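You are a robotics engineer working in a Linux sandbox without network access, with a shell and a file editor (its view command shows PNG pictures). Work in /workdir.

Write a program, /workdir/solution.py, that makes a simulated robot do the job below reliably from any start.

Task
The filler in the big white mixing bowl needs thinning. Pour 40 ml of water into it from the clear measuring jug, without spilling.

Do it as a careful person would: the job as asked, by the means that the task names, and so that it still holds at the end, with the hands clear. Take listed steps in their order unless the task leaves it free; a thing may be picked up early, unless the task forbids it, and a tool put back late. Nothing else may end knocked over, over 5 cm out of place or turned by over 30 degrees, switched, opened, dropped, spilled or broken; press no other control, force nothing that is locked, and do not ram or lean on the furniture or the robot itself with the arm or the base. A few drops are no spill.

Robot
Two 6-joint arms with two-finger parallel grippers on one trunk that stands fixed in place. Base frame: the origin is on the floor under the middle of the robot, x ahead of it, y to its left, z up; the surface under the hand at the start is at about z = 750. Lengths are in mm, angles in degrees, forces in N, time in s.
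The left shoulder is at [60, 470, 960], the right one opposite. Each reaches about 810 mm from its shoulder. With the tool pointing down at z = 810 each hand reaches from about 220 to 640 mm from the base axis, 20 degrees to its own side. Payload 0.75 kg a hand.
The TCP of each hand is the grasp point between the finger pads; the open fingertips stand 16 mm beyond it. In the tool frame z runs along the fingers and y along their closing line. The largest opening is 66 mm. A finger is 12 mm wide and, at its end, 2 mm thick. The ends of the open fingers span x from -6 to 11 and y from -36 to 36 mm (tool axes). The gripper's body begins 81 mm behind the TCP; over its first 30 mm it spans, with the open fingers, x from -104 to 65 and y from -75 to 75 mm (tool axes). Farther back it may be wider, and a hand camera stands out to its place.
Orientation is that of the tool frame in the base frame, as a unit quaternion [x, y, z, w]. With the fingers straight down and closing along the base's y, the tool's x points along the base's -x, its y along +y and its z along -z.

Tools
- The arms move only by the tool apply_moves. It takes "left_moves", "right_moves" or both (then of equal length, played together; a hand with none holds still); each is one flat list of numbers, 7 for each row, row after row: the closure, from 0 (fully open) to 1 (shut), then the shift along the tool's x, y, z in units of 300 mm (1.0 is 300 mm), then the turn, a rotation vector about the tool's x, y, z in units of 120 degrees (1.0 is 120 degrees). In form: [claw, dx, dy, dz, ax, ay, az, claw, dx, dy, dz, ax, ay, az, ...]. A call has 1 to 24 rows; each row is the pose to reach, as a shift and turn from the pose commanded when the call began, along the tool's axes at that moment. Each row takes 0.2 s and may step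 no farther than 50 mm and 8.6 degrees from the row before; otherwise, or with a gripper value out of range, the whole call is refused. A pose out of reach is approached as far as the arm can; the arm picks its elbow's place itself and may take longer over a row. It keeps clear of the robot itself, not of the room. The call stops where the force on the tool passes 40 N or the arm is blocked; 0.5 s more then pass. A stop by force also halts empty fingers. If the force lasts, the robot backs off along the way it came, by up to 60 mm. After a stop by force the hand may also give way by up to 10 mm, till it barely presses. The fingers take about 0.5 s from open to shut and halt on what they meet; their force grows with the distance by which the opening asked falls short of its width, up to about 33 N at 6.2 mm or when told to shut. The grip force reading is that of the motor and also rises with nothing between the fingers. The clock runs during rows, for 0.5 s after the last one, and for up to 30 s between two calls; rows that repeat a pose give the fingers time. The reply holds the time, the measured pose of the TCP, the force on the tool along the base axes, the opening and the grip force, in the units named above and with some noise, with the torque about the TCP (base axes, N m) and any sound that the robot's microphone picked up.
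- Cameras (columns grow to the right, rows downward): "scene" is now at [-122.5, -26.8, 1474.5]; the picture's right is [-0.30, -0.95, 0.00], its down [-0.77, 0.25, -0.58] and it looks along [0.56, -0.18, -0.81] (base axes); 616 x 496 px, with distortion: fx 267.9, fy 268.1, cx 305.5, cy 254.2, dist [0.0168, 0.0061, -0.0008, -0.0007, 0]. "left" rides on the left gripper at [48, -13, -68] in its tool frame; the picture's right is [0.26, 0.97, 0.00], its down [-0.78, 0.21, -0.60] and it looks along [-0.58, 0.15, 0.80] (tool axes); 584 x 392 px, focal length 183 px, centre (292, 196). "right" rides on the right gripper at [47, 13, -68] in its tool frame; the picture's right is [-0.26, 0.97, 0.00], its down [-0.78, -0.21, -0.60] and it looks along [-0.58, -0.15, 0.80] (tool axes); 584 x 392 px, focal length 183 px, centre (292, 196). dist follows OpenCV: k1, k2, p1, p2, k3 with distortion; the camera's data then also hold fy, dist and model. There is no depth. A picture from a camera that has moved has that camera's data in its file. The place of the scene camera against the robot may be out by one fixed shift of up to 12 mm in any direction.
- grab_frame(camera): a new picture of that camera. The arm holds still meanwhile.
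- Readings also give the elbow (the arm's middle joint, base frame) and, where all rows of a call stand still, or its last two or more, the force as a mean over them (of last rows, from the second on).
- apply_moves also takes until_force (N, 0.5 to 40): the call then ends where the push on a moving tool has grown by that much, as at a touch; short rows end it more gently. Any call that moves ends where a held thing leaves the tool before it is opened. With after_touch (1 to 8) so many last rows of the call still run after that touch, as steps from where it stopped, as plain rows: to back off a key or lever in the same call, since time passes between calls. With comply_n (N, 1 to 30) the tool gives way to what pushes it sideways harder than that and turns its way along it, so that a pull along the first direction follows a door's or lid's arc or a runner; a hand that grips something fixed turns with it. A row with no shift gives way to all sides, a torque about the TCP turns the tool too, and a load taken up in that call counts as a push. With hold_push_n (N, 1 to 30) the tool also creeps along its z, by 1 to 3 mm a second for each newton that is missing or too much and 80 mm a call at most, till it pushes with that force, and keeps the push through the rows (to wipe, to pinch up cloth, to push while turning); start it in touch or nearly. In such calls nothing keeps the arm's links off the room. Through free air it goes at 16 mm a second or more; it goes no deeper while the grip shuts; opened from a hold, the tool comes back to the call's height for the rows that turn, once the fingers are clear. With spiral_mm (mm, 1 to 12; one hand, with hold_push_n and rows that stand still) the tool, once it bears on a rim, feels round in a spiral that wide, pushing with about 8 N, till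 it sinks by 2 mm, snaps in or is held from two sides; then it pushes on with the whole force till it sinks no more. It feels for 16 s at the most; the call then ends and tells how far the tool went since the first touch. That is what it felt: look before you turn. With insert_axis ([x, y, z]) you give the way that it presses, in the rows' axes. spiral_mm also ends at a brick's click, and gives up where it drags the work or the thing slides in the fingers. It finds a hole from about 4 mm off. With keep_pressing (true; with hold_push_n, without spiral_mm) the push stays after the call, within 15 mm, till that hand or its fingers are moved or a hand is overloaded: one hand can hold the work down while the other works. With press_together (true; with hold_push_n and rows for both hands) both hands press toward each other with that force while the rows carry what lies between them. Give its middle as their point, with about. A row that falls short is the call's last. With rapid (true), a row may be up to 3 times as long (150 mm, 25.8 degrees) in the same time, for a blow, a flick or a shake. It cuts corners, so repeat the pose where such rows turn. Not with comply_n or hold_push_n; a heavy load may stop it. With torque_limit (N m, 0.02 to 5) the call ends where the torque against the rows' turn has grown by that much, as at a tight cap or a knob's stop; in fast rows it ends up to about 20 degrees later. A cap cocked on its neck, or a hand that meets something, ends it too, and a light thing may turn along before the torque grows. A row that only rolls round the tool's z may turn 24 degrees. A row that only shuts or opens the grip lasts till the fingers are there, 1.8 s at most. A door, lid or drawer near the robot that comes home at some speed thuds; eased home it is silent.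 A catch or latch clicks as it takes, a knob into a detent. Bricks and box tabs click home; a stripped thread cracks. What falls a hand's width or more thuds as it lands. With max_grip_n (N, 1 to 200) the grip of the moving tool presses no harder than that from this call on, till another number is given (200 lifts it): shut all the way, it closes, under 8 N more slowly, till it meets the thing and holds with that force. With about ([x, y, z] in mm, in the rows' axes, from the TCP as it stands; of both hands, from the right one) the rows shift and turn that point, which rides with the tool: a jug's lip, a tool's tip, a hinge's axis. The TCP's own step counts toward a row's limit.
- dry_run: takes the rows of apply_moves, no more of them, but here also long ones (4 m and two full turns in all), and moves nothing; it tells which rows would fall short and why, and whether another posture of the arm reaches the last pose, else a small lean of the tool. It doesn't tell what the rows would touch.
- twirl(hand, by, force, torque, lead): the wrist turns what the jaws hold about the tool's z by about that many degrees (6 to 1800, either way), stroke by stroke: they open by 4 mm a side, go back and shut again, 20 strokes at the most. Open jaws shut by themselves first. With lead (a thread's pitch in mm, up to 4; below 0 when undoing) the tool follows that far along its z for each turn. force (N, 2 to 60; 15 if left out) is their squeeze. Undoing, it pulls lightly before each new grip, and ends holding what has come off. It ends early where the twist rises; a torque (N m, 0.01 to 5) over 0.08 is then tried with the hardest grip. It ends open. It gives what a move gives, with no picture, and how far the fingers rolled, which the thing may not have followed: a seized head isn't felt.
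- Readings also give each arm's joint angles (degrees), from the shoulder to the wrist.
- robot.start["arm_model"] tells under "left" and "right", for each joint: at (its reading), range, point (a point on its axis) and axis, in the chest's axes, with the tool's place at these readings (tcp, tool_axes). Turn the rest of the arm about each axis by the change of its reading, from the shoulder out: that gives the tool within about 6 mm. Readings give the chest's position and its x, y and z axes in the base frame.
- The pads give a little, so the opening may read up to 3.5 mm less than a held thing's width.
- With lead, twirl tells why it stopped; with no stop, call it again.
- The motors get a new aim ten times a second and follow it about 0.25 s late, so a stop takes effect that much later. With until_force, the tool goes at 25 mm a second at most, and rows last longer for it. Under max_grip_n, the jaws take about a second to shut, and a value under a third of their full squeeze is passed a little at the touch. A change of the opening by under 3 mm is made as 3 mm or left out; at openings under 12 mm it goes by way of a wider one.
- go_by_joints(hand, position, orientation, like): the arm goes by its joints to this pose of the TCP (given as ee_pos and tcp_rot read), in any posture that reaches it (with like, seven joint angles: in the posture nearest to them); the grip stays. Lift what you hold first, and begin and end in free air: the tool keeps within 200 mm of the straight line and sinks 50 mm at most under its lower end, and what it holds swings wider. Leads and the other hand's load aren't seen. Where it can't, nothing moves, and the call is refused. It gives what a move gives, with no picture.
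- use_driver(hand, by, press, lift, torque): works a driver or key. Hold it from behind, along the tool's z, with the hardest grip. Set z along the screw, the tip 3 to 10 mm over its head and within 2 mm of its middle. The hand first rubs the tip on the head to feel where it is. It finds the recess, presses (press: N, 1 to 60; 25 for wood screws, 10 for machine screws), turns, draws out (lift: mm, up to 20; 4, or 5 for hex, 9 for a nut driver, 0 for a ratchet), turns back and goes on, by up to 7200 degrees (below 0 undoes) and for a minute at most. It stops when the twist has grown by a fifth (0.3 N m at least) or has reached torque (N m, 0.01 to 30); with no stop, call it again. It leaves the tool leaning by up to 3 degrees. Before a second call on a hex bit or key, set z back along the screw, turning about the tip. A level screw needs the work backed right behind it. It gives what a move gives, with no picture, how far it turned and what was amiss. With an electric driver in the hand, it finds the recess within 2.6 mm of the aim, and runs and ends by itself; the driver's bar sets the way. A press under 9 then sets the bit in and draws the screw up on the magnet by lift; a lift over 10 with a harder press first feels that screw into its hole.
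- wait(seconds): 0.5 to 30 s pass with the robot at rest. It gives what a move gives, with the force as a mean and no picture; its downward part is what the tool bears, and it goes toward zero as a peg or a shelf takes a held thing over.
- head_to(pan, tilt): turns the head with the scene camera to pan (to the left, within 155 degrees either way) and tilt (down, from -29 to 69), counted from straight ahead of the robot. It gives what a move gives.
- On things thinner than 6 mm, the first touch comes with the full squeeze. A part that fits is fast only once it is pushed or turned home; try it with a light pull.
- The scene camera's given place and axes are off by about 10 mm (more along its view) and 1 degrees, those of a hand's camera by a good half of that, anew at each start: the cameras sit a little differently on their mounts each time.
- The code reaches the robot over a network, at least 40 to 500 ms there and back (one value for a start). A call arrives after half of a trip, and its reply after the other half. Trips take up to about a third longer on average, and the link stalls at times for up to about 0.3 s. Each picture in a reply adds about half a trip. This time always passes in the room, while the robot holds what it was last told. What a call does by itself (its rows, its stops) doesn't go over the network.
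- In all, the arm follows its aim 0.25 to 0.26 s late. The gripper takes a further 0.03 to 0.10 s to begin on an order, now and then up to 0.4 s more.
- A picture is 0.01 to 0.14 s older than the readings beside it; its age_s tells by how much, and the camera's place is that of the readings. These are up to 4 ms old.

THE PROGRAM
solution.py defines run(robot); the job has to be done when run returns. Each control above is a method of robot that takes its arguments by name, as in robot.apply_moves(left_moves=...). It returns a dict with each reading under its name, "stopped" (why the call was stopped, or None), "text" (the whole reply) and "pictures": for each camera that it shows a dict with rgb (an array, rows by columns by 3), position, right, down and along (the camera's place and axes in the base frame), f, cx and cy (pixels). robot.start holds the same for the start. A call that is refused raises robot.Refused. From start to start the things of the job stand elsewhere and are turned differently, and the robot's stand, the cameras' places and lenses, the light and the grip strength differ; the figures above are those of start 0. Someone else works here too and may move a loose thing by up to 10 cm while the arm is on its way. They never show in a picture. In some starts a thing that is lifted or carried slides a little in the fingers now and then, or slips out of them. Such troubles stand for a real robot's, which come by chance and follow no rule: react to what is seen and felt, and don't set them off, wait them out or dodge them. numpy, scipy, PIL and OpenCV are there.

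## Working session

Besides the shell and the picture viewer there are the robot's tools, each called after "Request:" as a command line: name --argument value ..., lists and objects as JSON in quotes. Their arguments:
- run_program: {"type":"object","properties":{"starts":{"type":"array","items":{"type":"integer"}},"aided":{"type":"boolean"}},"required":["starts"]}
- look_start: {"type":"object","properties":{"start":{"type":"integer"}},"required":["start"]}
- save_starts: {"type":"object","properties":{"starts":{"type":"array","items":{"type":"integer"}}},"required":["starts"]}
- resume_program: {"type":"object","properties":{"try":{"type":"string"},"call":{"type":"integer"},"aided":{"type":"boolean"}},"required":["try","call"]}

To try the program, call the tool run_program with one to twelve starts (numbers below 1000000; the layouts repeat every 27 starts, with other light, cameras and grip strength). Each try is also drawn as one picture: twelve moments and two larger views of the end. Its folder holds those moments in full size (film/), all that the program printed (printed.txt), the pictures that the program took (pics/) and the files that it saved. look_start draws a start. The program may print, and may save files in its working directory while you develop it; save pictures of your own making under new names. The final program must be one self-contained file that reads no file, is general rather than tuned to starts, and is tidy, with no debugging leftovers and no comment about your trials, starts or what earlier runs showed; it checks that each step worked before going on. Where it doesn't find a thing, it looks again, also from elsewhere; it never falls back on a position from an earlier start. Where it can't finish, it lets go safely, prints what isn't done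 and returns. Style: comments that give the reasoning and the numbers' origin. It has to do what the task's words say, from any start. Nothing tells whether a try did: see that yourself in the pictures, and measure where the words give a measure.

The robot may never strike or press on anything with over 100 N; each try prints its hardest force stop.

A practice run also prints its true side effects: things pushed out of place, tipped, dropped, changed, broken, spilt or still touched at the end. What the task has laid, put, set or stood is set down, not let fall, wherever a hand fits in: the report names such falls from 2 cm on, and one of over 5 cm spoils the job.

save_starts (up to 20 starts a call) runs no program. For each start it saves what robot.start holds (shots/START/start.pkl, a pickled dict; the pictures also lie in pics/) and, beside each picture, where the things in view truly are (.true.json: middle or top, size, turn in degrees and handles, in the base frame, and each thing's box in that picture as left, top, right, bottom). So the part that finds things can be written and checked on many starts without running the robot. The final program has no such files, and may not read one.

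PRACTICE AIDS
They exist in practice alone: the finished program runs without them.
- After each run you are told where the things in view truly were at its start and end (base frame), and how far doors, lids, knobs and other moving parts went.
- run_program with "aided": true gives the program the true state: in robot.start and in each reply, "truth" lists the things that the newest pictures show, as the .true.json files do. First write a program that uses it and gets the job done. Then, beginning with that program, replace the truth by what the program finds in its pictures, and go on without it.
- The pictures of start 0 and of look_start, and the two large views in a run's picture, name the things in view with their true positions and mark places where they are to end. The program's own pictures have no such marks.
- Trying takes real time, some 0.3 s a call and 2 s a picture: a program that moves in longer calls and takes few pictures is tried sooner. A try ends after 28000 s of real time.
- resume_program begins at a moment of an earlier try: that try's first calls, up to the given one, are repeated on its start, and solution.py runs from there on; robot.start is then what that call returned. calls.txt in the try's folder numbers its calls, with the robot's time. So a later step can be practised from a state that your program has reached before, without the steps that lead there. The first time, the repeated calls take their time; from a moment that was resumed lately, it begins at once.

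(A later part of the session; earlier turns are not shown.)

```bash
cd /workdir; ls; ls dev; wc -l dev/*.py; cat dev/vis.py
```

```text
dev
pics
runs
shots
solution.py
start0
an.py
base.py
bundle.pkl
crop.py
debug.py
dv.py
e1.py
e2.py
e3.py
e4.py
e5.py
e6.py
e7.py
e8.py
f1.py
f2.py
g1.py
g2.py
geo.py
grid0.png
grid1.png
grid2.png
h1.py
h2.py
h3.py
h4.py
h5.py
h6.py
held.pkl
i1.py
i2.py
i3.py
job.py
job_018.py
job_019.py
job_027.py
job_029.py
job_old.py
m.png
m1.png
m2.png
m3.png
mkres.py
mock.py
mock2.py
mont.py
mont2.py
mt.py
ov.pkl
ov.py
over.pkl
paths.py
pre.pkl
r1.py
r2.py
r3.py
r4.py
r5.py
res.py
res119.py
ser.py
shape.pkl
summ.py
t1.py
t2.py
t3.py
t4.py
t5.py
t6.py
t7.py
t8.py
tip.py
tip2.py
vis.py
vis_019.py
x1.py
x2.py
x3.py
x4.py
x5.py
x6.py
x7.py
x8.py
x9.py
y1.py
y2.py
z.png
z1.png
zoom.py
    28 dev/an.py
   101 dev/base.py
    11 dev/crop.py
    34 dev/debug.py
    35 dev/dv.py
    25 dev/e1.py
    40 dev/e2.py
    27 dev/e3.py
    22 dev/e4.py
    30 dev/e5.py
    17 dev/e6.py
    34 dev/e7.py
    16 dev/e8.py
    16 dev/f1.py
    15 dev/f2.py
    17 dev/g1.py
    53 dev/g2.py
    54 dev/geo.py
     7 dev/h1.py
    24 dev/h2.py
     9 dev/h3.py
    13 dev/h4.py
    14 dev/h5.py
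    42 dev/h6.py
    13 dev/i1.py
     7 dev/i2.py
    12 dev/i3.py
   494 dev/job.py
   316 dev/job_018.py
   324 dev/job_019.py
   464 dev/job_027.py
   470 dev/job_029.py
   270 dev/job_old.py
    16 dev/mkres.py
    23 dev/mock.py
    15 dev/mock2.py
    10 dev/mont.py
    11 dev/mont2.py
     7 dev/mt.py
    16 dev/ov.py
    45 dev/paths.py
    15 dev/r1.py
    24 dev/r2.py
    20 dev/r3.py
     5 dev/r4.py
    11 dev/r5.py
    12 dev/res.py
    12 dev/res119.py
    16 dev/ser.py
    17 dev/summ.py
    18 dev/t1.py
    27 dev/t2.py
     8 dev/t3.py
     7 dev/t4.py
    16 dev/t5.py
     8 dev/t6.py
     8 dev/t7.py
    15 dev/t8.py
    61 dev/tip.py
    47 dev/tip2.py
   398 dev/vis.py
   384 dev/vis_019.py
    28 dev/x1.py
    43 dev/x2.py
    47 dev/x3.py
    33 dev/x4.py
    11 dev/x5.py
    45 dev/x6.py
    29 dev/x7.py
    23 dev/x8.py
    10 dev/x9.py
     7 dev/y1.py
     9 dev/y2.py
    15 dev/zoom.py
  4626 total
from contextlib import suppress

import cv2
import numpy as np
from scipy.spatial.transform import Rotation

cv2.setNumThreads(1)

UP = np.array([0.0, 0.0, 1.0])
TABLE = 750.0


def unit(v):
    v = np.asarray(v, float)
    return v / np.linalg.norm(v, axis=-1, keepdims=True)


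def level_dir(degrees):
    a = np.radians(degrees)
    return np.stack([np.cos(a), np.sin(a), 0 * a], -1)


def heading(v):
    return np.degrees(np.arctan2(v[1], v[0]))


def turn(vector):
    """Rotation matrix (or matrices) of a rotation vector in degrees."""
    return Rotation.from_rotvec(vector, degrees=True).as_matrix()


def turn_vector(matrix):
    return Rotation.from_matrix(matrix).as_rotvec(degrees=True)


def smooth(image, sigma):
    return cv2.GaussianBlur(image, (0, 0), sigma) if sigma else image


def sample(image, uv):
    return cv2.remap(image, uv.astype(np.float32), None, cv2.INTER_LINEAR, borderValue=0)


def coarseness(blur):
    return 4 if blur >= 4 else 2 if blur >= 2 else 1


# name: (channel, slope per pixel that counts half, does the sign matter)
CUES = {"finger": ("plain", 0.03, True), "dark": ("table", 0.012, True), "line": ("light", 0.015, False),
        "blue": ("blue", 0.005, True), "bright": ("light", 0.015, True), "tint": ("blue", 0.005, False), "red": ("red", 0.05, True)}


class Picture:
    def __init__(self, data, gap=5):
        left, _, right = np.linalg.svd([data["right"], data["down"], data["along"]])
        self.axes = left @ right
        self.eye = np.array(data["position"], float)
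        self.focal = np.array([data["f"], data.get("fy", data["f"])])
        self.centre = np.array([data["cx"], data["cy"]]) - 0.5
        self.dist = data.get("dist", [0, 0])[:2]
        self.rgb = data["rgb"]
        red, green, blue = cv2.split(np.log(smooth(data["rgb"].astype(np.float32), 0.7) + 10))
        light = (red + green + blue) / 3
        disc = cv2.getStructuringElement(cv2.MORPH_ELLIPSE, (gap, gap))
        table = cv2.morphologyEx(light, cv2.MORPH_CLOSE, disc)
        redness = red - green
        self.lit = cv2.erode((table > np.percentile(table, 92) - 0.75).astype(np.float32), np.ones((gap, gap)))
        self.channels = {"plain": np.exp(light - np.percentile(light, 92)), "light": light, "table": table, "blue": smooth(green - blue, 0.7),
                         "red": smooth(redness, 0.4) - cv2.morphologyEx(smooth(redness, 1.0), cv2.MORPH_OPEN, np.ones((7, 7)))}
        self.maps = {}

    def project(self, points):
        local = (points - self.eye) @ self.axes.T
        xy = local[..., :2] / np.maximum(local[..., 2:], 5)
        if any(self.dist):
            r2 = np.minimum((xy ** 2).sum(-1, keepdims=True), 3)
            xy = xy * (1 + self.dist[0] * r2 + self.dist[1] * r2 ** 2)
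        return xy * self.focal + self.centre

    def slope(self, cue):
        if cue not in self.maps:
            channel = self.channels[CUES[cue][0]]
            if cue == "red":
                self.maps[cue] = channel - smooth(channel, 3)
            else:
                slope = np.dstack([cv2.Scharr(channel, -1, 1, 0), cv2.Scharr(channel, -1, 0, 1)]) / 32
                self.maps[cue] = slope * self.lit[..., None] if cue == "dark" else slope
        return self.maps[cue]

    def harmonics(self, cue, blur):
        if (cue, blur) not in self.maps:
            _, half, signed = CUES[cue]
            if blur:
                scale = 1 / coarseness(blur)
                maps = [(k, smooth(cv2.resize(m, None, fx=scale, fy=scale, interpolation=cv2.INTER_AREA), blur * scale) * max(1, blur))
                        for k, m in self.harmonics(cue, 0)]
            elif cue == "red":
                red = self.channels["red"].clip(0) ** 2
                red = red / (cv2.dilate(red, np.ones((3, 3))) + half ** 2)
                maps = [(0, np.dstack([red - smooth(red, 8), 0 * red]))]
            else:
                slope = self.slope(cue)
                size = np.hypot(slope[..., 0], slope[..., 1])
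                angle = np.arctan2(slope[..., 1], slope[..., 0])
                strength = size ** 2 / (cv2.dilate(size, np.ones((3, 3))) ** 2 + half ** 2)
                maps = [(k, np.dstack([np.cos(k * angle), np.sin(k * angle)]) * (w * strength)[..., None])
                        for k, w in zip((1, 3, 5) if signed else (2, 4, 6), (0.45, 0.35, 0.2))]
            self.maps[cue, blur] = maps
        return self.maps[cue, blur]


class Outline:
    """Short strokes: where they are, how they run, and what should be seen there."""

    def __init__(self):
        self.points, self.runs = np.zeros((0, 3)), np.zeros((0, 3))
        self.cues, self.parts, self.weights = np.zeros(0, "U8"), np.zeros(0, "U8"), np.zeros(0)

    def add(self, part, line, cue, weight=1.0):
        line = np.asarray(line, float)
        n = len(line) - 1
        self.points = np.vstack([self.points, (line[1:] + line[:-1]) / 2])
        self.runs = np.vstack([self.runs, np.diff(line, axis=0)])
        self.cues = np.append(self.cues, [cue] * n)
        self.parts = np.append(self.parts, [part] * n)
        self.weights = np.append(self.weights, np.full(n, weight))


def normals(picture, model, state, outline):
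    """Picture places of the strokes, and their unit normals toward the brighter (bluer) side."""
    uv = picture.project(model.place(state[None], outline, outline.points))[0]
    ahead = picture.project(model.place(state[None], outline, outline.points + 0.1 * outline.runs))[0]
    run = unit(ahead - uv + 1e-9)
    return uv, np.column_stack([-run[:, 1], run[:, 0]])


def support(picture, model, states, outline, blur, normal):
    """How well each stroke is borne out (-1 to 1), for each state."""
    uv = (picture.project(model.place(states, outline, outline.points)) + 0.5) / coarseness(blur) - 0.5
    angle = np.arctan2(normal[..., 1], normal[..., 0])
    result = np.zeros(uv.shape[:2])
    for cue in set(outline.cues):
        own = outline.cues == cue
        for k, image in picture.harmonics(cue, blur):
            value = sample(image, uv[:, own])
            result[:, own] += value[..., 0] * np.cos(k * angle[..., own]) + value[..., 1] * np.sin(k * angle[..., own])
    return result


def score(picture, model, state, blur=0.7):
    outline = model.outline(picture, state)
    found = support(picture, model, state[None], outline, blur, normals(picture, model, state, outline)[1])[0]
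    return float(found @ outline.weights), {str(part): round(float(found[outline.parts == part].mean()),2) for part in sorted(set(outline.parts))}


def search(picture, model, state, spread, rng, blurs=(4, 4, 4, 3, 3, 2, 2, 2, 1.3, 1.3, 1.3, 0.7, 0.7, 0.7), count=500):
    """Cross-entropy search: draw states, keep the best, draw again around those, on ever sharper maps."""
    weight = np.linalg.inv(model.prior)
    for blur in blurs:
        outline = model.outline(picture, state)
        states = rng.multivariate_normal(state, spread, count, method="cholesky")
        away = states - model.expected
        scores = support(picture, model, states, outline, blur, normals(picture, model, state, outline)[1]) @ outline.weights
        scores -= 0.5 * ((away @ weight) * away).sum(1)
        best = states[np.argsort(-scores)[:count // 12]]
        spread = 0.3 * spread + 0.7 * (best - state).T @ (best - state) / len(best)
        state = best.mean(0)
    return state


def edge_offsets(picture, outline, uv, normal, reach):
    """Distance along each stroke's normal to the nearest fitting edge, and how clear that edge is (0 to 1)."""
    steps = np.arange(-3 * reach, 3 * reach + 0.1, 0.2)
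    run = np.column_stack([normal[:, 1], -normal[:, 0]])
    offset, clear = np.zeros(len(uv)), np.zeros(len(uv))
    for cue in set(outline.cues):
        own = outline.cues == cue
        _, half, signed = CUES[cue]
        places = uv[own, None] + steps[:, None] * normal[own, None]
        value = np.mean([sample(picture.slope(cue), places + s * run[own, None]) for s in (-1.5, 0, 1.5)], 0)
        if cue != "red":
            across = (value * normal[own, None]).sum(-1)
            value = (across if signed else np.abs(across)) * across ** 2 / ((value ** 2).sum(-1) + 1e-12)
        strength = value.clip(0) / (np.abs(value) + half)
        peak = (value[:, 1:-1] > value[:, :-2]) & (value[:, 1:-1] >= value[:, 2:])
        merit = peak * strength[:, 1:-1] * np.exp(-0.5 * (steps[1:-1] / reach) ** 2)
        row, best = np.arange(own.sum()), merit.argmax(1) + 1
        before, at, after = (value[row, best + k] for k in (-1, 0, 1))
        offset[own] = steps[best] + 0.1 * (after - before) / np.maximum(2 * at - before - after, 1e-9)
        clear[own] = (merit.max(1) > 0) * strength[row, best] ** 2
    return offset * (clear > 0), clear


def refine(picture, model, state, reaches=(2, 1.5, 1.2, 1, 1, 1)):
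    """Robust least squares on the strokes' distances to the edges; gives the state and its covariance."""
    weight = np.linalg.inv(model.prior)
    nudge = 0.01 * np.sqrt(np.diag(model.prior))
    for reach in reaches:
        outline = model.outline(picture, state)
        uv, normal = normals(picture, model, state, outline)
        offset, clear = edge_offsets(picture, outline, uv, normal, reach)
        moved = picture.project(model.place(state + np.diag(nudge), outline, outline.points))
        jacobian = ((moved - uv) * normal).sum(-1).T / nudge
        change = np.zeros(len(state))
        for _ in range(4):
            miss = offset - jacobian @ change
            trust = outline.weights * clear / (1 + (miss / (0.5 * reach)) ** 2) ** 2 / 0.6 ** 2
            information = jacobian.T @ (trust[:, None] * jacobian) + weight
            change = np.linalg.solve(information, jacobian.T @ (trust * offset) - weight @ (state - model.expected))
        state = state + change
    return state, np.linalg.inv(information)


# Outline of one open fingertip as the hand camera sees it, in the tool frame; the other is its mirror image.
FINGERTIP = np.array([(13.3, 44.6, -8), (9, 33, 15.6), (-1.5, 33, 15.6), (-8.5, 34.6, -8)])


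class Fingers:
    """State: how far the camera truly sits from its stated place (3, camera axes) and how it is turned (3)."""

    def __init__(self, picture, tcp, tool, opening=66.0):
        self.picture, self.tcp, self.tool, self.opening = picture, tcp, tool, opening
        self.expected = np.zeros(6)
        self.prior = np.diag([4, 4, 9, 0.5, 0.5, 0.5]) ** 2

    def outline(self, picture, state):
        outline = Outline()
        for corners in (FINGERTIP.copy(), FINGERTIP[::-1] * [1, -1, 1]):
            corners[:, 1] -= np.sign(corners[:, 1]) * (66 - self.opening) / 2
            for start, end, pieces in zip(corners, corners[1:], (12, 4, 12)):
                outline.add("finger", np.linspace(start, end, pieces + 1) @ self.tool.T + self.tcp, "finger")
        return outline

    def place(self, states, outline, points):
        eye, axes = self.picture.eye, self.picture.axes
        local = (points - eye) @ axes.T - states[:, None, :3]
        return local @ turn(states[:, 3:]) @ axes + eye


SH = dict(r0=49.35, r1=59.2, wall=2.15, floor=4.0, rb=47.3, rc=48.6, zc=0.4, sp=10.5, spw=24.5, a0=66.3, a1=83.9, b1=75.8,
          z1=20.5, z2=36.4, z3=51.9, z4=66.7, z5=80.8, z6=94.5, z7=107.7, z8=120.6, ha=5.6, hb=11.5, hp=2.55,
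          hx0=-60., hz0=130.4, hx1=-72., hz1=130.8, hx2=-81.5, hz2=130., hx3=-91.5, hz3=123.5, hx4=-95., hz4=113., hx5=-94.3, hz5=100., hx6=-91.4, hz6=32., tail=25.3)
HEIGHT = 145.0
PIVOT = np.array([0, 0, 60.0])


def radius(z):
    return SH["r0"] + (SH["r1"] - SH["r0"]) * z / HEIGHT


def on_wall(angle, z, inset=0.0):
    angle, z = np.broadcast_arrays(angle, z)
    return level_dir(angle) * (radius(z) - inset)[:, None] + z[:, None] * UP


def spout(angle):
    w = np.clip(1 - np.abs((angle + 180) % 360 - 180) / SH["spw"], 0, 1)
    return SH["sp"] * w * w * (3 - 2 * w)


def resample(corners, pieces):
    corners = np.asarray(corners, float)
    return np.vstack([np.linspace(a, b, n, endpoint=False) for a, b, n in zip(corners, corners[1:], pieces)] + [corners[-1:]])


class Jug:
    """State: place of PIVOT (3), turn from the expected axes (3), water level on the axis, its slope in degrees (2)."""

    def __init__(self, picture, base, axes, level, spread, looks, camera_turn=0.0):
        self.axes, self.looks = axes, looks
        self.expected = np.r_[base + axes @ PIVOT, 0, 0, 0, level, 0, 0]
        lever = np.zeros((9, 3))
        lever[:3] = np.cross(np.eye(3), self.expected[:3] - picture.eye).T * np.radians(1)
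        lever[3:6] = np.eye(3)
        self.prior = np.diag(spread) ** 2 + camera_turn ** 2 * lever @ lever.T

    def pose(self, state):
        axes = turn(state[3:6]) @ self.axes
        return state[:3] - axes @ PIVOT, axes

    def place(self, states, outline, points):
        afloat = np.char.startswith(outline.parts, "water")
        local = np.repeat((points - PIVOT)[None], len(states), 0)
        local[:, afloat, 2] += states[:, 6:7] + np.tan(np.radians(states[:, 7:9])) @ points[afloat, :2].T
        return local @ (turn(states[:, 3:6]) @ self.axes).transpose(0, 2, 1) + states[:, None, :3]

    def outline(self, picture, state):
        base, axes = self.pose(state)
        eye = (picture.eye - base) @ axes
        facing = heading(eye)
        half = np.degrees(np.arccos(np.clip(radius(eye[2]) / np.hypot(*eye[:2]), -0.9, 0.95)))
        near = facing + np.linspace(-half, half, 25)
        far = facing + np.linspace(half, 360 - half, 31)
        whole = np.r_[near, far[1:]]
        z = np.linspace(4, 140, 21)
        surface = state[6] + radius(state[6]) * level_dir(whole)[:, :2] @ np.tan(np.radians(state[7:9]))
        water = on_wall(whole, surface, SH["wall"]) * [1, 1, 0]
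        rim = on_wall(whole, HEIGHT, -spout(whole))
        lines = {"side": [on_wall(facing + half, z), on_wall(facing - half, z[::-1])],
                 "water1": [water[:25]], "water2": [water[24:]],
                 "floor": [level_dir(near) * SH["rb"] + SH["floor"] * UP],
                 "base": [level_dir(near) * SH["rc"] + SH["zc"] * UP],
                 "rim1": [rim[:25][::-1]], "rim2": [rim[24:]]}
        beak = np.linspace(-24, 24, 9)
        lines["spout"] = [on_wall(beak, HEIGHT, -spout(beak))]
        path = resample([(SH[f"hx{i}"], 0, SH[f"hz{i}"]) for i in range(7)], (2, 2, 2, 2, 2, 10))
        run = unit(np.gradient(path, axis=0))
        out = np.cross(run, [0, 1, 0])
        side = unit(np.cross(run, eye - path))
        u, v, p = SH["ha"] * (side * out).sum(1), SH["hb"] * side[:, 1], SH["hp"]
        q = p / (p - 1)
        size = (np.abs(u) ** q + np.abs(v) ** q) ** (1 / q)
        bulge = (SH["ha"] * np.sign(u) * np.abs(u / size) ** (q - 1))[:, None] * out
        bulge[:, 1] += SH["hb"] * np.sign(v) * np.abs(v / size) ** (q - 1)
        tip = path[-1] + run[-1] * (SH["hz6"] - SH["tail"])
        lines["handle"] = [path + bulge, (path - bulge)[::-1],
                           [path[-1] + bulge[-1], tip + 0.6 * bulge[-1], tip - 0.6 * bulge[-1], path[-1] - bulge[-1]]]
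        marks = [SH[f"z{i}"] for i in range(1, 9)]
        lines["ticks"] = [on_wall(np.linspace(SH["a0"], SH["a1" if i % 2 else "b1"], 7 if i % 2 else 4), z) for i, z in enumerate(marks)]
        lines["figures"] = [on_wall(np.linspace(88, 104, 5), z) for z in marks[1::2]]
        outline = Outline()
        for part, cue, weight in self.looks:
            for line in lines[part]:
                outline.add(part, line, cue, weight)
        return outline


ABOVE = [("side", "dark", 1), ("water1", "dark", 0.7), ("water2", "dark", 1), ("base", "dark", 1), ("rim1", "dark", 0.5), ("rim2", "dark", 0.5)]
FACING = [("handle", "dark", 1), ("handle", "line", 0.5), ("spout", "line", 1), ("ticks", "red", 1), ("figures", "red", 2)]


def calibrated(data, mount):
    picture = Picture(data)
    picture.eye = picture.eye + mount[:3] @ picture.axes
    picture.axes = turn(mount[3:]).T @ picture.axes
    return picture


BESIDE = [("side", "dark", 1), ("water1", "line", 0.5), ("water2", "line", 0.5), ("water1", "blue", 0.5), ("floor", "line", 0.5),
          ("handle", "dark", 1.5), ("handle", "line", 1), ("ticks", "red", 0.5), ("figures", "red", 0.5)]
HELD = [("side", "dark", 0.5), ("water1", "blue", 1), ("water2", "blue", 0.7), ("water2", "line", 0.3), ("floor", "line", 0.5), ("floor", "tint", 0.5),
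        ("ticks", "red", 1)]


class Bowl:
    """State: the middle of the rim (3)."""

    def __init__(self, middle, spread):
        self.expected = np.array(middle, float)
        self.prior = np.diag(spread) ** 2

    def outline(self, picture, state):
        ring = level_dir(np.linspace(0, 360, 49))
        outline = Outline()
        for cue in ("bright", "blue"):
            outline.add("outer", BW[0] * ring[::-1] - BW[2] * UP, cue)
            outline.add("inner", BW[1] * ring, cue)
        return outline

    def place(self, states, outline, points):
        return points + states[:, None]


BW = [122.5, 107., 1.]


def scan(picture, standing, middle, reach, tile=60, blur=1.3):
    """Places on the table around middle, best first, where the model standing(place) fits the picture."""
    def square(half, step):
        ticks = np.arange(-half, half + 1, step)
        return np.stack(np.meshgrid(ticks, ticks), -1).reshape(-1, 2)

    found, grid = [], square(tile / 2, 4)
    for place in middle[:2] + square(reach, tile):
        model = standing(place)
        outline = model.outline(picture, model.expected)
        states = np.tile(model.expected, (len(grid), 1))
        states[:, :2] += grid
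        scores = support(picture, model, states, outline, blur, normals(picture, model, model.expected, outline)[1]) @ outline.weights
        found.append((scores.max(), tuple(states[scores.argmax(), :2])))
    return [(merit, np.array(place)) for merit, place in sorted(found, reverse=True)]


class Fit:
    """The best of a few searches for a model in a picture."""

    def __init__(self, picture, model, rng, widest=8, tries=2):
        blurs = [b for b in (8, 8, 6, 6, 4, 4, 4, 3, 3, 2, 2, 2, 1.3, 1.3, 1.3, 0.7, 0.7) if b <= widest]
        self.model, self.merit = model, -np.inf
        for _ in range(tries):
            state, spread = refine(picture, model, search(picture, model, model.expected, model.prior, rng, blurs))
            merit, parts = score(picture, model, state)
            if merit > self.merit:
                self.state, self.spread, self.merit, self.parts = state, spread, merit, parts

    @property
    def pose(self):
        return self.model.pose(self.state)
```

```bash
cd /workdir; cat dev/job.py
```

```text
WRIST = 199.8
SHOULDER = {"left": np.array([60.0, 470.0, 960.0]), "right": np.array([60.0, -470.0, 960.0])}
CAMERA = {"left": np.array([47.5, -12.7, -67.3]), "right": np.array([47.5, 12.6, -68.2])}
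PARK = {"left": np.array([330.0, 380.0, 1090.0]), "right": np.array([330.0, -420.0, 1090.0])}
DOWN = np.diag([-1.0, 1.0, -1.0])
BAR = np.array([-93.5, 0.0, 86.0])
PLATFORM = 180.0, 833.0
UNDERSIDE = np.array([(68, -8, -80), (68, 34, -80), (38, -25, -140), (38, 25, -140), (38, -25, -182), (38, 25, -182), (28, 0, -230)])
FLAT, SLOPING, STEEP = (8, 86, 19), (18, 90, 11), (28, 103, 13)
LIP = np.array([69.5, 0.0, 145.0])
RIM = 831.0
GRIPPED = 1, 14
AMOUNT, NEAR = 40.0, 3.5


class Trouble(Exception):
    """A step did not work."""


class Blocked(Trouble):
    """A move was stopped."""


def frame(z, x):
    z = unit(z)
    x = unit(x - z * (x @ z))
    return np.column_stack([x, np.cross(z, x), z])


def wrist(tcp, tool):
    return tcp - WRIST * tool[:, 2]


def jug_axes(spout, tilt=0.0):
    return turn(spout * UP) @ turn([0, tilt, 0])


def lean(axes):
    return np.degrees(np.arccos(np.clip(axes[2, 2], -1, 1)))


class Arm:
    def __init__(self, robot, side):
        self.robot, self.side, self.shoulder = robot, side, SHOULDER[side]
        self.claw, self.holds = 0.0, False
        self.note(robot.start)
        self.let_be()

    def note(self, reply):
        self.tcp = np.array(reply[self.side + "_ee_pos"], float)
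        self.tool = Rotation.from_quat(reply[self.side + "_tcp_rot"]).as_matrix()
        self.opening = reply[self.side + "_gripper_width"]
        self.time = reply["time"]

    def let_be(self):
        self.aim_tcp, self.aim_tool = self.tcp, self.tool
        self.droop, self.twist = np.zeros(3), np.eye(3)

    def rest(self, seconds):
        self.note(self.robot.wait(seconds=seconds))

    def play(self, poses, **options):
        for first in range(0, len(poses), 24):
            rows = []
            for tcp, tool in poses[first:first + 24]:
                rows += [self.claw, *(tcp - self.aim_tcp) @ self.aim_tool / 300, *turn_vector(self.aim_tool.T @ tool) / 120]
            reply = self.robot.apply_moves(**{self.side + "_moves": [float(v) for v in rows]}, **options)
            self.note(reply)
            self.aim_tcp, self.aim_tool = tcp, tool
            if reply["stopped"]:
                self.let_be()
            if self.holds and (self.opening < GRIPPED[0] or "left the tool" in (reply["stopped"] or "")):
                self.holds = False
                raise Trouble("the jug slipped out of the fingers")
            if reply["stopped"]:
                raise Blocked(f"the {self.side} arm was stopped ({reply['stopped']})")

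    def glide(self, centre, tool, step, swing, hold=1, **options):
        start, change = wrist(self.aim_tcp, self.aim_tool), turn_vector(tool @ self.aim_tool.T)
        count = int(max(np.linalg.norm(centre - start) / step, np.linalg.norm(change) / swing)) + 1
        poses = []
        for part in np.linspace(0, 1, count + 1)[1:]:
            axes = turn(part * change) @ self.aim_tool
            poses.append((start + part * (centre - start) + WRIST * axes[:, 2], axes))
        self.play(poses + poses[-1:] * hold, **options)

    def go(self, tcp, tool, step=15, swing=3, rounds=2, within=4):
        centre = wrist(tcp, tool)
        try:
            self.glide(centre + self.droop, self.twist @ tool, step, swing)
        except Blocked:
            self.glide(centre, tool, step / 3, swing / 3)
        for _ in range(rounds):
            if np.linalg.norm(tcp - self.tcp) < within and np.linalg.norm(turn_vector(tool @ self.tool.T)) < within / 4:
                break
            self.droop = self.droop + 0.8 * (centre - wrist(self.tcp, self.tool))
            self.twist = turn(0.8 * turn_vector(tool @ self.tool.T)) @ self.twist
            self.go(tcp, tool, 5, 1, rounds=0)

    def set_jaws(self, opening):
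        self.claw = 1 - opening / 66
        self.play([(self.aim_tcp, self.aim_tool)] * 3)

    def drawn_in(self, tcp, tool, reach=535):
        """The pose, shifted level toward the shoulder as far as is needed to keep the wrist within reach."""
        out = wrist(tcp, tool) - self.shoulder
        excess = np.hypot(*out[:2]) - np.sqrt(reach ** 2 - out[2] ** 2)
        return tcp - max(excess, 0) * level_dir(heading(out)), tool

    def reach(self, tcp, tool):
        return np.linalg.norm(wrist(tcp, tool) - self.shoulder)

    def viewpoint(self, target, bearing, elevation, distance, skew=0):
        away = turn(bearing * UP) @ turn([0, -elevation, 0])[:, 0]
        tool = turn(-skew * UP) @ frame(-away, -UP) @ turn([0, 17, 0])
        return target + distance * away - tool @ CAMERA[self.side], tool

    def look_from(self, tcp, tool):
        self.go(*self.drawn_in(tcp, tool, 555), step=30, swing=6, rounds=0)

    def park(self):
        self.go(PARK[self.side], DOWN, step=30, swing=6, rounds=0)


GAUGE = [("side", "dark", 1), ("water1", "blue", 1), ("water1", "line", 0.5), ("water2", "blue", 0.5), ("water2", "line", 0.5), ("floor", "line", 0.5), ("floor", "tint", 0.5),
         ("base", "dark", 0.5), ("handle", "dark", 1), ("handle", "line", 0.5), ("ticks", "red", 0.7), ("figures", "red", 0.7)]
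VIEWS = ((-4, 38, 270), (-18, 36, 214), (-18, 31, 207), (-4, 29, 205), (10, 31, 207), (6, 37, 215))
TICKS = 76


def volume(level):
    low, high = 47.84 + 10.03 * 3.67 / 145, 47.84 + 10.03 * level / 145
    return np.pi * (high ** 3 - low ** 3) / (3 * 10.03 / 145) / 1000


def capacity(tilt):
    z = np.linspace(3.67, 145, 200)
    r = 47.84 + 10.03 * z / 145
    c = np.clip(((z - 145) / np.tan(np.radians(tilt))[:, None] + 67) / r, -1, 1)
    return (r * r * (np.arccos(c) - c * np.sqrt(1 - c * c))).mean(1) * (145 - 3.67) / 1000


TILTS = np.arange(85, 5, -0.25)
CAPACITY = capacity(TILTS)


def brim_tilt(water):
    return np.interp(water, CAPACITY, TILTS)


def planned_grip(side, kind):
    pitch, height, depth = kind
    axes = frame(np.array([0, side * np.cos(np.radians(pitch)), -np.sin(np.radians(pitch))]), -UP)
    return np.array([BAR[0], 0, height]) + depth * axes[:, 2], axes


def hand_pose(grip, base, axes, back=0.0):
    tool = axes @ grip[1]
    return base + axes @ grip[0] - back * tool[:, 2], tool


def clears_platform(tcp, tool):
    points = tcp + UNDERSIDE @ tool.T
    return np.all((points[:, 0] > PLATFORM[0] + 15) | (points[:, 2] > PLATFORM[1] + 5))


class Job:
    def __init__(self, robot):
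        self.robot, self.rng = robot, np.random.default_rng(0)
        self.left, self.right = Arm(robot, "left"), Arm(robot, "right")
        self.mount, self.level, self.origin = None, 32.0, None
        self.poured, self.dipped, self.near_jug = 0.0, False, False

    def picture(self, camera):
        data = self.robot.grab_frame(camera=camera)["pictures"][camera]
        if camera != "right":
            return Picture(data, gap=3 if camera == "scene" else 5)
        if self.mount is None:
            picture, arm = Picture(data), self.right
            self.mount = Fit(picture, Fingers(picture, arm.tcp, arm.tool, arm.opening), self.rng).state
        return calibrated(data, self.mount)

    def spot_bowl(self, picture, middle, reach):
        place = scan(picture, lambda place: Bowl([*place, RIM], [5, 5, 1]), middle, reach)[0][1]
        start = np.r_[place, RIM]
        model = Bowl(start, np.full(3, 4.0))
        model.prior += np.outer(start - picture.eye, start - picture.eye) * 0.04 ** 2
        return Fit(picture, model, self.rng, widest=2)

    def survey(self, pan):
        self.left.park()
        self.right.park()
        self.robot.head_to(pan=pan, tilt=50)
        picture = self.room = self.picture("scene")
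        seen = self.spot_bowl(picture, np.array([600.0, -80.0]), 300)
        if seen.merit < 40:
            return []
        self.bowl = seen.state
        places = []
        for _, place in scan(picture, lambda place: Jug(picture, np.r_[place, TABLE], np.eye(3), 35, np.ones(9), ABOVE), np.array([400.0, -50.0]), 300):
            if 220 < place[0] < 620 and all(np.linalg.norm(place - other) > 130 for other in places + [self.bowl[:2]]):
                places.append(place)
        picture.maps.clear()
        return places[:2]

    def overview(self, place, bearings):
        self.right.claw = 0.0
        for bearing in bearings:
            self.right.look_from(*self.right.viewpoint(np.r_[place[:2], TABLE + 70], bearing, 55, 290))
            picture = self.picture("right")
            guess = scan(picture, lambda place: Jug(picture, np.r_[place, TABLE], np.eye(3), self.level, np.ones(9), ABOVE), place, 120, blur=3)[0][1]
            body = Fit(picture, Jug(picture, np.r_[guess, TABLE], np.eye(3), self.level, [8, 8, 5, .3, .3, .1, 8, .05, .05], ABOVE, 2.0), self.rng, widest=6)
            if body.merit < 30:
                continue
            place, axes = body.model.pose(body.state)
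            spread, angles = [2, 2, 2, .3, .3, 3, 2, .05, .05], np.arange(0, 360, 3)
            turned = [Jug(picture, place, axes @ jug_axes(a), body.state[6], spread, FACING) for a in angles]
            merits = np.array([score(picture, model, model.expected)[0] for model in turned])
            best = merits.argmax()
            if merits[best] < max(merits[np.abs(wrapped(angles - angles[best])) > 25].max() + 4, 10):
                continue
            seen = Fit(picture, Jug(picture, place, turned[best].axes, body.state[6], spread, ABOVE + FACING, 0.5), self.rng, widest=3)
            base, axes = seen.model.pose(seen.state)
            self.place, self.spout = np.r_[base[:2], TABLE], heading(axes[:, 0])
            if self.origin is None:
                self.origin, self.level = self.place, seen.state[6]
            return True
        return False

    def locate(self):
        if self.origin is not None and self.overview(self.place, (285, 245, 205)):
            return
        for pan in (-4, -25, 15):
            if any(self.overview(place, (200, 240, 280)) for place in self.survey(pan)):
                return
        raise Trouble("the bowl and the standing jug were not found")

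    def gauge_view(self, base, spout, aside, elevation, distance):
        return self.left.viewpoint(base + 33 * UP, spout + TICKS + aside, elevation, distance, 32)

    def suits(self, place, spout, slack):
        return (abs(spout - 40) < 24 and place[0] > 334 - slack
                and self.right.reach(*hand_pose(planned_grip(1, FLAT), place, jug_axes(spout))) < 490 + slack
                and self.left.reach(*self.gauge_view(place, spout, *VIEWS[2])) < 545 + slack)

    def plan_stand(self, grip):
        def darkest(place):
            ring = self.room.project(place + 75 * level_dir(np.arange(0, 360, 10)))
            return np.percentile(sample(self.room.channels["table"], ring[None]), 8)

        steps = [np.array([x, y, 0]) for x in range(-200, 201, 20) for y in range(-200, 201, 20)]
        bare = np.percentile(self.room.channels["table"], 92) - 0.5
        for place in self.origin + sorted(steps, key=np.linalg.norm):
            if np.linalg.norm((place - self.bowl)[:2]) > 260 and darkest(place) > bare:
                for spout in (40, 32):
                    tcp, tool = hand_pose(grip, place, jug_axes(spout))
                    withdrawn = tcp - 55 * level_dir(heading(tool[:, 2])), tool
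                    clear = np.linalg.norm((wrist(*hand_pose(planned_grip(1, FLAT), place, jug_axes(spout), 55)) - self.bowl)[:2]) > 175
                    if clear and self.suits(place, spout, 0) and self.right.reach(tcp, tool) < 510 and clears_platform(*withdrawn):
                        return place, spout
        raise Trouble("there is no free place within reach to stand the jug")

    def gauge(self):
        base, axes, level = self.place, jug_axes(self.spout), self.level
        spread, wobble, levels = [14, 14, 12, .3, .3, 4, 4, .05, .05], 3.0, []
        self.left.claw = 0.9
        for view in VIEWS:
            self.left.look_from(*self.gauge_view(base, self.spout, *view))
            picture = self.picture("left")
            seen = Fit(picture, Jug(picture, base, axes, level, spread, GAUGE, wobble), self.rng, tries=2 if levels else 5)
            if seen.merit > 35:
                base, axes = seen.model.pose(seen.state)
                levels.append(seen.state[6])
                spread, wobble, level = [4, 4, 4, .5, .5, 1.5, 2, .05, .05], 1.0, np.median(levels)
            elif not levels:
                break
        self.left.look_from(*self.gauge_view(base, self.spout, -10, 45, 370))
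        agreed = [other for other in levels if abs(other - level) < 0.6]
        if len(agreed) >= 4:
            self.level = np.mean(agreed)
            return volume(self.level)

    def measure(self):
        for _ in range(5):
            self.locate()
            if not self.suits(self.place, self.spout, 45):
                self.left.park()
                axes = jug_axes(self.spout)
                self.handle(1 if axes[:, 1] @ (self.place + axes @ BAR - self.right.shoulder) > 0 else -1)
            elif water := self.gauge():
                return water
        raise Trouble("the water in the jug could not be measured")

    def handle(self, side, work=None):
        axes = jug_axes(self.spout)
        kind = next((kind for kind in ([FLAT] if work else []) + [SLOPING] if clears_platform(*hand_pose(planned_grip(side, kind), self.place, axes, 10))), STEEP)
        self.stand = self.plan_stand(planned_grip(side, SLOPING if kind is STEEP else kind))
        try:
            self.take(side, kind)
            if work:
                work()
        except Trouble as trouble:
            print(f"Starting over, since {trouble}.")
        self.put_away()

    def spot_beside(self, picture, base, axes, spread, wobble, tries):
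        return Fit(picture, Jug(picture, base, axes, self.level, [spread] * 3 + [.4, .4, min(spread / 3, 3), 2, .05, .05], BESIDE, wobble), self.rng, tries=tries)

    def line_up(self, grip):
        arm, base, axes = self.right, self.place, jug_axes(self.spout)
        for _ in range(3):
            arm.go(*hand_pose(grip, base, axes, 125), step=14, swing=4, rounds=1, within=12)
            picture = self.picture("right")
            seen = self.spot_beside(picture, base, axes, 10, 2.5, 3)
            for _ in range(3):
                if seen.merit < 38:
                    wide = self.spot_beside(picture, base, axes, 25, 4, 3)
                    seen = max(seen, wide, self.spot_beside(picture, *wide.pose, 6, 2, 2), key=lambda fit: fit.merit)
            if seen.merit < 24:
                break
            shift, (base, axes) = np.linalg.norm(seen.pose[0] - base), seen.pose
            if seen.merit > 35 or shift < 15:
                for _ in range(3):
                    arm.go(*hand_pose(grip, base, axes, 55), step=14, swing=4, rounds=3, within=3)
                    seen = self.spot_beside(self.picture("right"), base, axes, 3, 0.7, 2)
                    base, axes = seen.pose
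                    if seen.merit < 15 or np.linalg.norm(hand_pose(grip, base, axes, 55)[0] - arm.tcp) < 5:
                        break
                if seen.merit > 15:
                    return base, axes
                break
        raise Trouble("the jug's handle is not where it was seen")

    def take(self, side, kind):
        arm, entry, grip = self.right, planned_grip(side, STEEP), planned_grip(side, kind)
        arm.claw = 1 - 30 / 66
        tcp, tool = hand_pose(entry, self.place + 110 * UP, jug_axes(self.spout), 90)
        arm.go(*arm.drawn_in(tcp, tool @ turn([0, 35, 0]), 550), step=25, swing=6, rounds=0)
        self.near_jug = True
        base, axes = self.line_up(entry)
        arm.go(*hand_pose(entry, base, axes, 22), step=8, rounds=0)
        arm.go(*hand_pose(grip, base, axes, 12), step=8, swing=2.5, rounds=2, within=4)
        for deeper in (0, 5):
            arm.go(*hand_pose(grip, base, axes, -deeper), step=5, rounds=2, within=2.5)
            arm.set_jaws(0)
            if arm.opening < 5.3 or kind is not FLAT or deeper:
                break
            arm.set_jaws(20)
        if not GRIPPED[0] < arm.opening < GRIPPED[1]:
            raise Trouble("the fingers did not shut on the handle")
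        arm.holds, self.side, self.home = True, side, (base, axes)
        self.grip = (arm.tcp - base) @ axes, axes.T @ arm.tool
        self.carry(base + 30 * UP, axes, step=6, rounds=0)
        arm.go(*self.aloft(base, axes), step=15, rounds=0)

    def jug(self):
        axes = self.right.tool @ self.grip[1].T
        return self.right.tcp - axes @ self.grip[0], axes

    def carry(self, base, axes, **pace):
        self.right.go(*self.right.drawn_in(*hand_pose(self.grip, base, axes), 560), **pace)

    def aloft(self, base, axes):
        return self.right.drawn_in(*hand_pose(self.grip, base + 180 * UP, axes))

    def swing_over(self, *there):
        """Where the hand must pass from one side of the forearm to the other, it does so high and far out."""
        arm = self.right
        outward = [(wrist(*pose) - arm.shoulder) * [1, 1, 0] for pose in ((arm.tcp, arm.tool), there)]
        if np.cross(outward[0], arm.tool[:, 2])[2] * np.cross(outward[1], there[1][:, 2])[2] < 0:
            bearing = heading(outward[0] + outward[1])
            tool = jug_axes(bearing - 90 * self.side) @ self.grip[1]
            arm.go(arm.shoulder + 470 * level_dir(bearing) + 175 * UP + WRIST * tool[:, 2], tool, step=20, swing=4, rounds=0)
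        arm.go(*there, step=20, swing=4, rounds=0)

    def put_down(self):
        arm, (base, axes), (place, spout) = self.right, self.home, self.stand
        if self.tilt() > 25:
            arm.go(*self.pour_pose(12, 80), swing=4, rounds=0)
        grip_height = hand_pose(self.grip, base, axes)[0][2]
        axes = turn((spout - heading(axes[:, 0])) * UP) @ axes
        hanging = axes @ turn([0, -3, 0])
        base = np.r_[place[:2], base[2]] + (axes - hanging) @ BAR
        self.swing_over(*self.aloft(base, hanging))
        self.carry(base + 75 * UP, hanging, rounds=1, within=8)
        self.carry(base + 45 * UP, hanging, step=10, rounds=0)
        self.place = place
        for _ in range(4):
            height = arm.tcp[2]
            with suppress(Blocked):
                arm.glide(wrist(arm.aim_tcp, arm.aim_tool) - (height - grip_height + 30) * UP, arm.aim_tool, 5, 3, 0, until_force=7)
            if arm.tcp[2] < grip_height + 8 or arm.tcp[2] > height - 3:
                break
        self.touched(arm.tcp[2] - grip_height)
        arm.holds = False

    def touched(self, height):
        pass

    def put_away(self):
        arm = self.right
        for _ in range(3):
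            if arm.holds:
                with suppress(Trouble):
                    self.put_down()
        if arm.holds:
            raise Trouble("the jug could not be set down")
        if self.near_jug:
            arm.set_jaws(30)
            away = -level_dir(heading(arm.tool[:, 2]))
            arm.go(arm.tcp + 55 * away + 5 * UP, arm.tool, step=10, rounds=0)
            arm.go(*arm.drawn_in(arm.tcp + 10 * away + 125 * UP, arm.tool), step=25, rounds=0)
            self.near_jug = False

    def pour_pose(self, tilt, rise=0.0):
        """The wrist stays where it brings the lip over the bowl at 65 degrees."""
        arm = self.right
        spout = heading(self.bowl - arm.shoulder) - 70
        axes = jug_axes(spout, 65)
        lip = np.r_[self.bowl[:2], RIM + 115 + rise] - 12 * level_dir(spout)
        tool = jug_axes(spout, tilt) @ self.grip[1]
        centre = wrist(*hand_pose(self.grip, lip - axes @ LIP, axes))
        return arm.drawn_in(centre + WRIST * tool[:, 2], tool, np.clip(np.linalg.norm(centre - arm.shoulder) - 40, 535, 570))

    def tilt(self):
        return lean(self.jug()[1])

    def tip(self, angles):
        arm, axis = self.right, self.jug()[1][:, 1]
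        tools = [turn(angle * axis) @ arm.aim_tool for angle in angles]
        arm.play([(wrist(arm.aim_tcp, arm.aim_tool) + WRIST * tool[:, 2], tool) for tool in tools])

    def over_bowl(self, tilt):
        arm = self.right
        self.swing_over(*self.pour_pose(15, 80))
        for _ in range(3):
            arm.go(*self.pour_pose(tilt, 95), rounds=1, within=12)
            seen = self.spot_bowl(self.picture("scene"), self.bowl, 120)
            if seen.merit < 35:
                break
            if np.linalg.norm((seen.state - self.bowl)[:2]) < 25:
                return
            self.bowl = seen.state
        raise Trouble("the bowl is not where it was seen")

    def pour(self, water):
        arm, brim = self.right, brim_tilt(water)
        self.over_bowl(brim - 29)
        self.frames = []
        for step in range(5):
            arm.go(*self.pour_pose(brim - 27 + 2 * step, 80 - 20 * step), step=10, swing=1, rounds=0)
            self.snap()
        for short in (12, 8.5, 5, 2):
            missing = brim - short - self.lead(water) - self.tilt()
            if missing > 1:
                self.tip([*ramp(0, missing, 0.8), missing])
                self.snap()
        base, axes = self.jug()
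        if np.linalg.norm((base + axes @ LIP - self.bowl)[:2]) > 70:
            raise Trouble("the spout does not reach far enough over the bowl")
        peak = brim + self.excess() - self.lead(water) - self.tilt()
        self.dipped = True
        self.tip([*ramp(0, peak, 1), *[peak] * 3, *ramp(peak, -6, 1.5)])
        self.after(peak)

    def do(self):
        water = self.measure()
        for _ in range(ROUNDS):
            self.dipped = False
            self.handle(1, lambda: self.pour(water))
            before, water = water, self.measure()
            if self.dipped:
                self.poured += before - water
            if self.poured > AMOUNT - NEAR:
                return
        raise Trouble("too many dips fell short")

    def finish(self):
        self.put_away()
        self.left.park()
        self.right.park()


ROUNDS = 8


def ramp(start, end, step):
    return np.linspace(start, end, int(abs(end - start) / step) + 2)[1:]


def wrapped(degrees):
    return (degrees + 180) % 360 - 180
```

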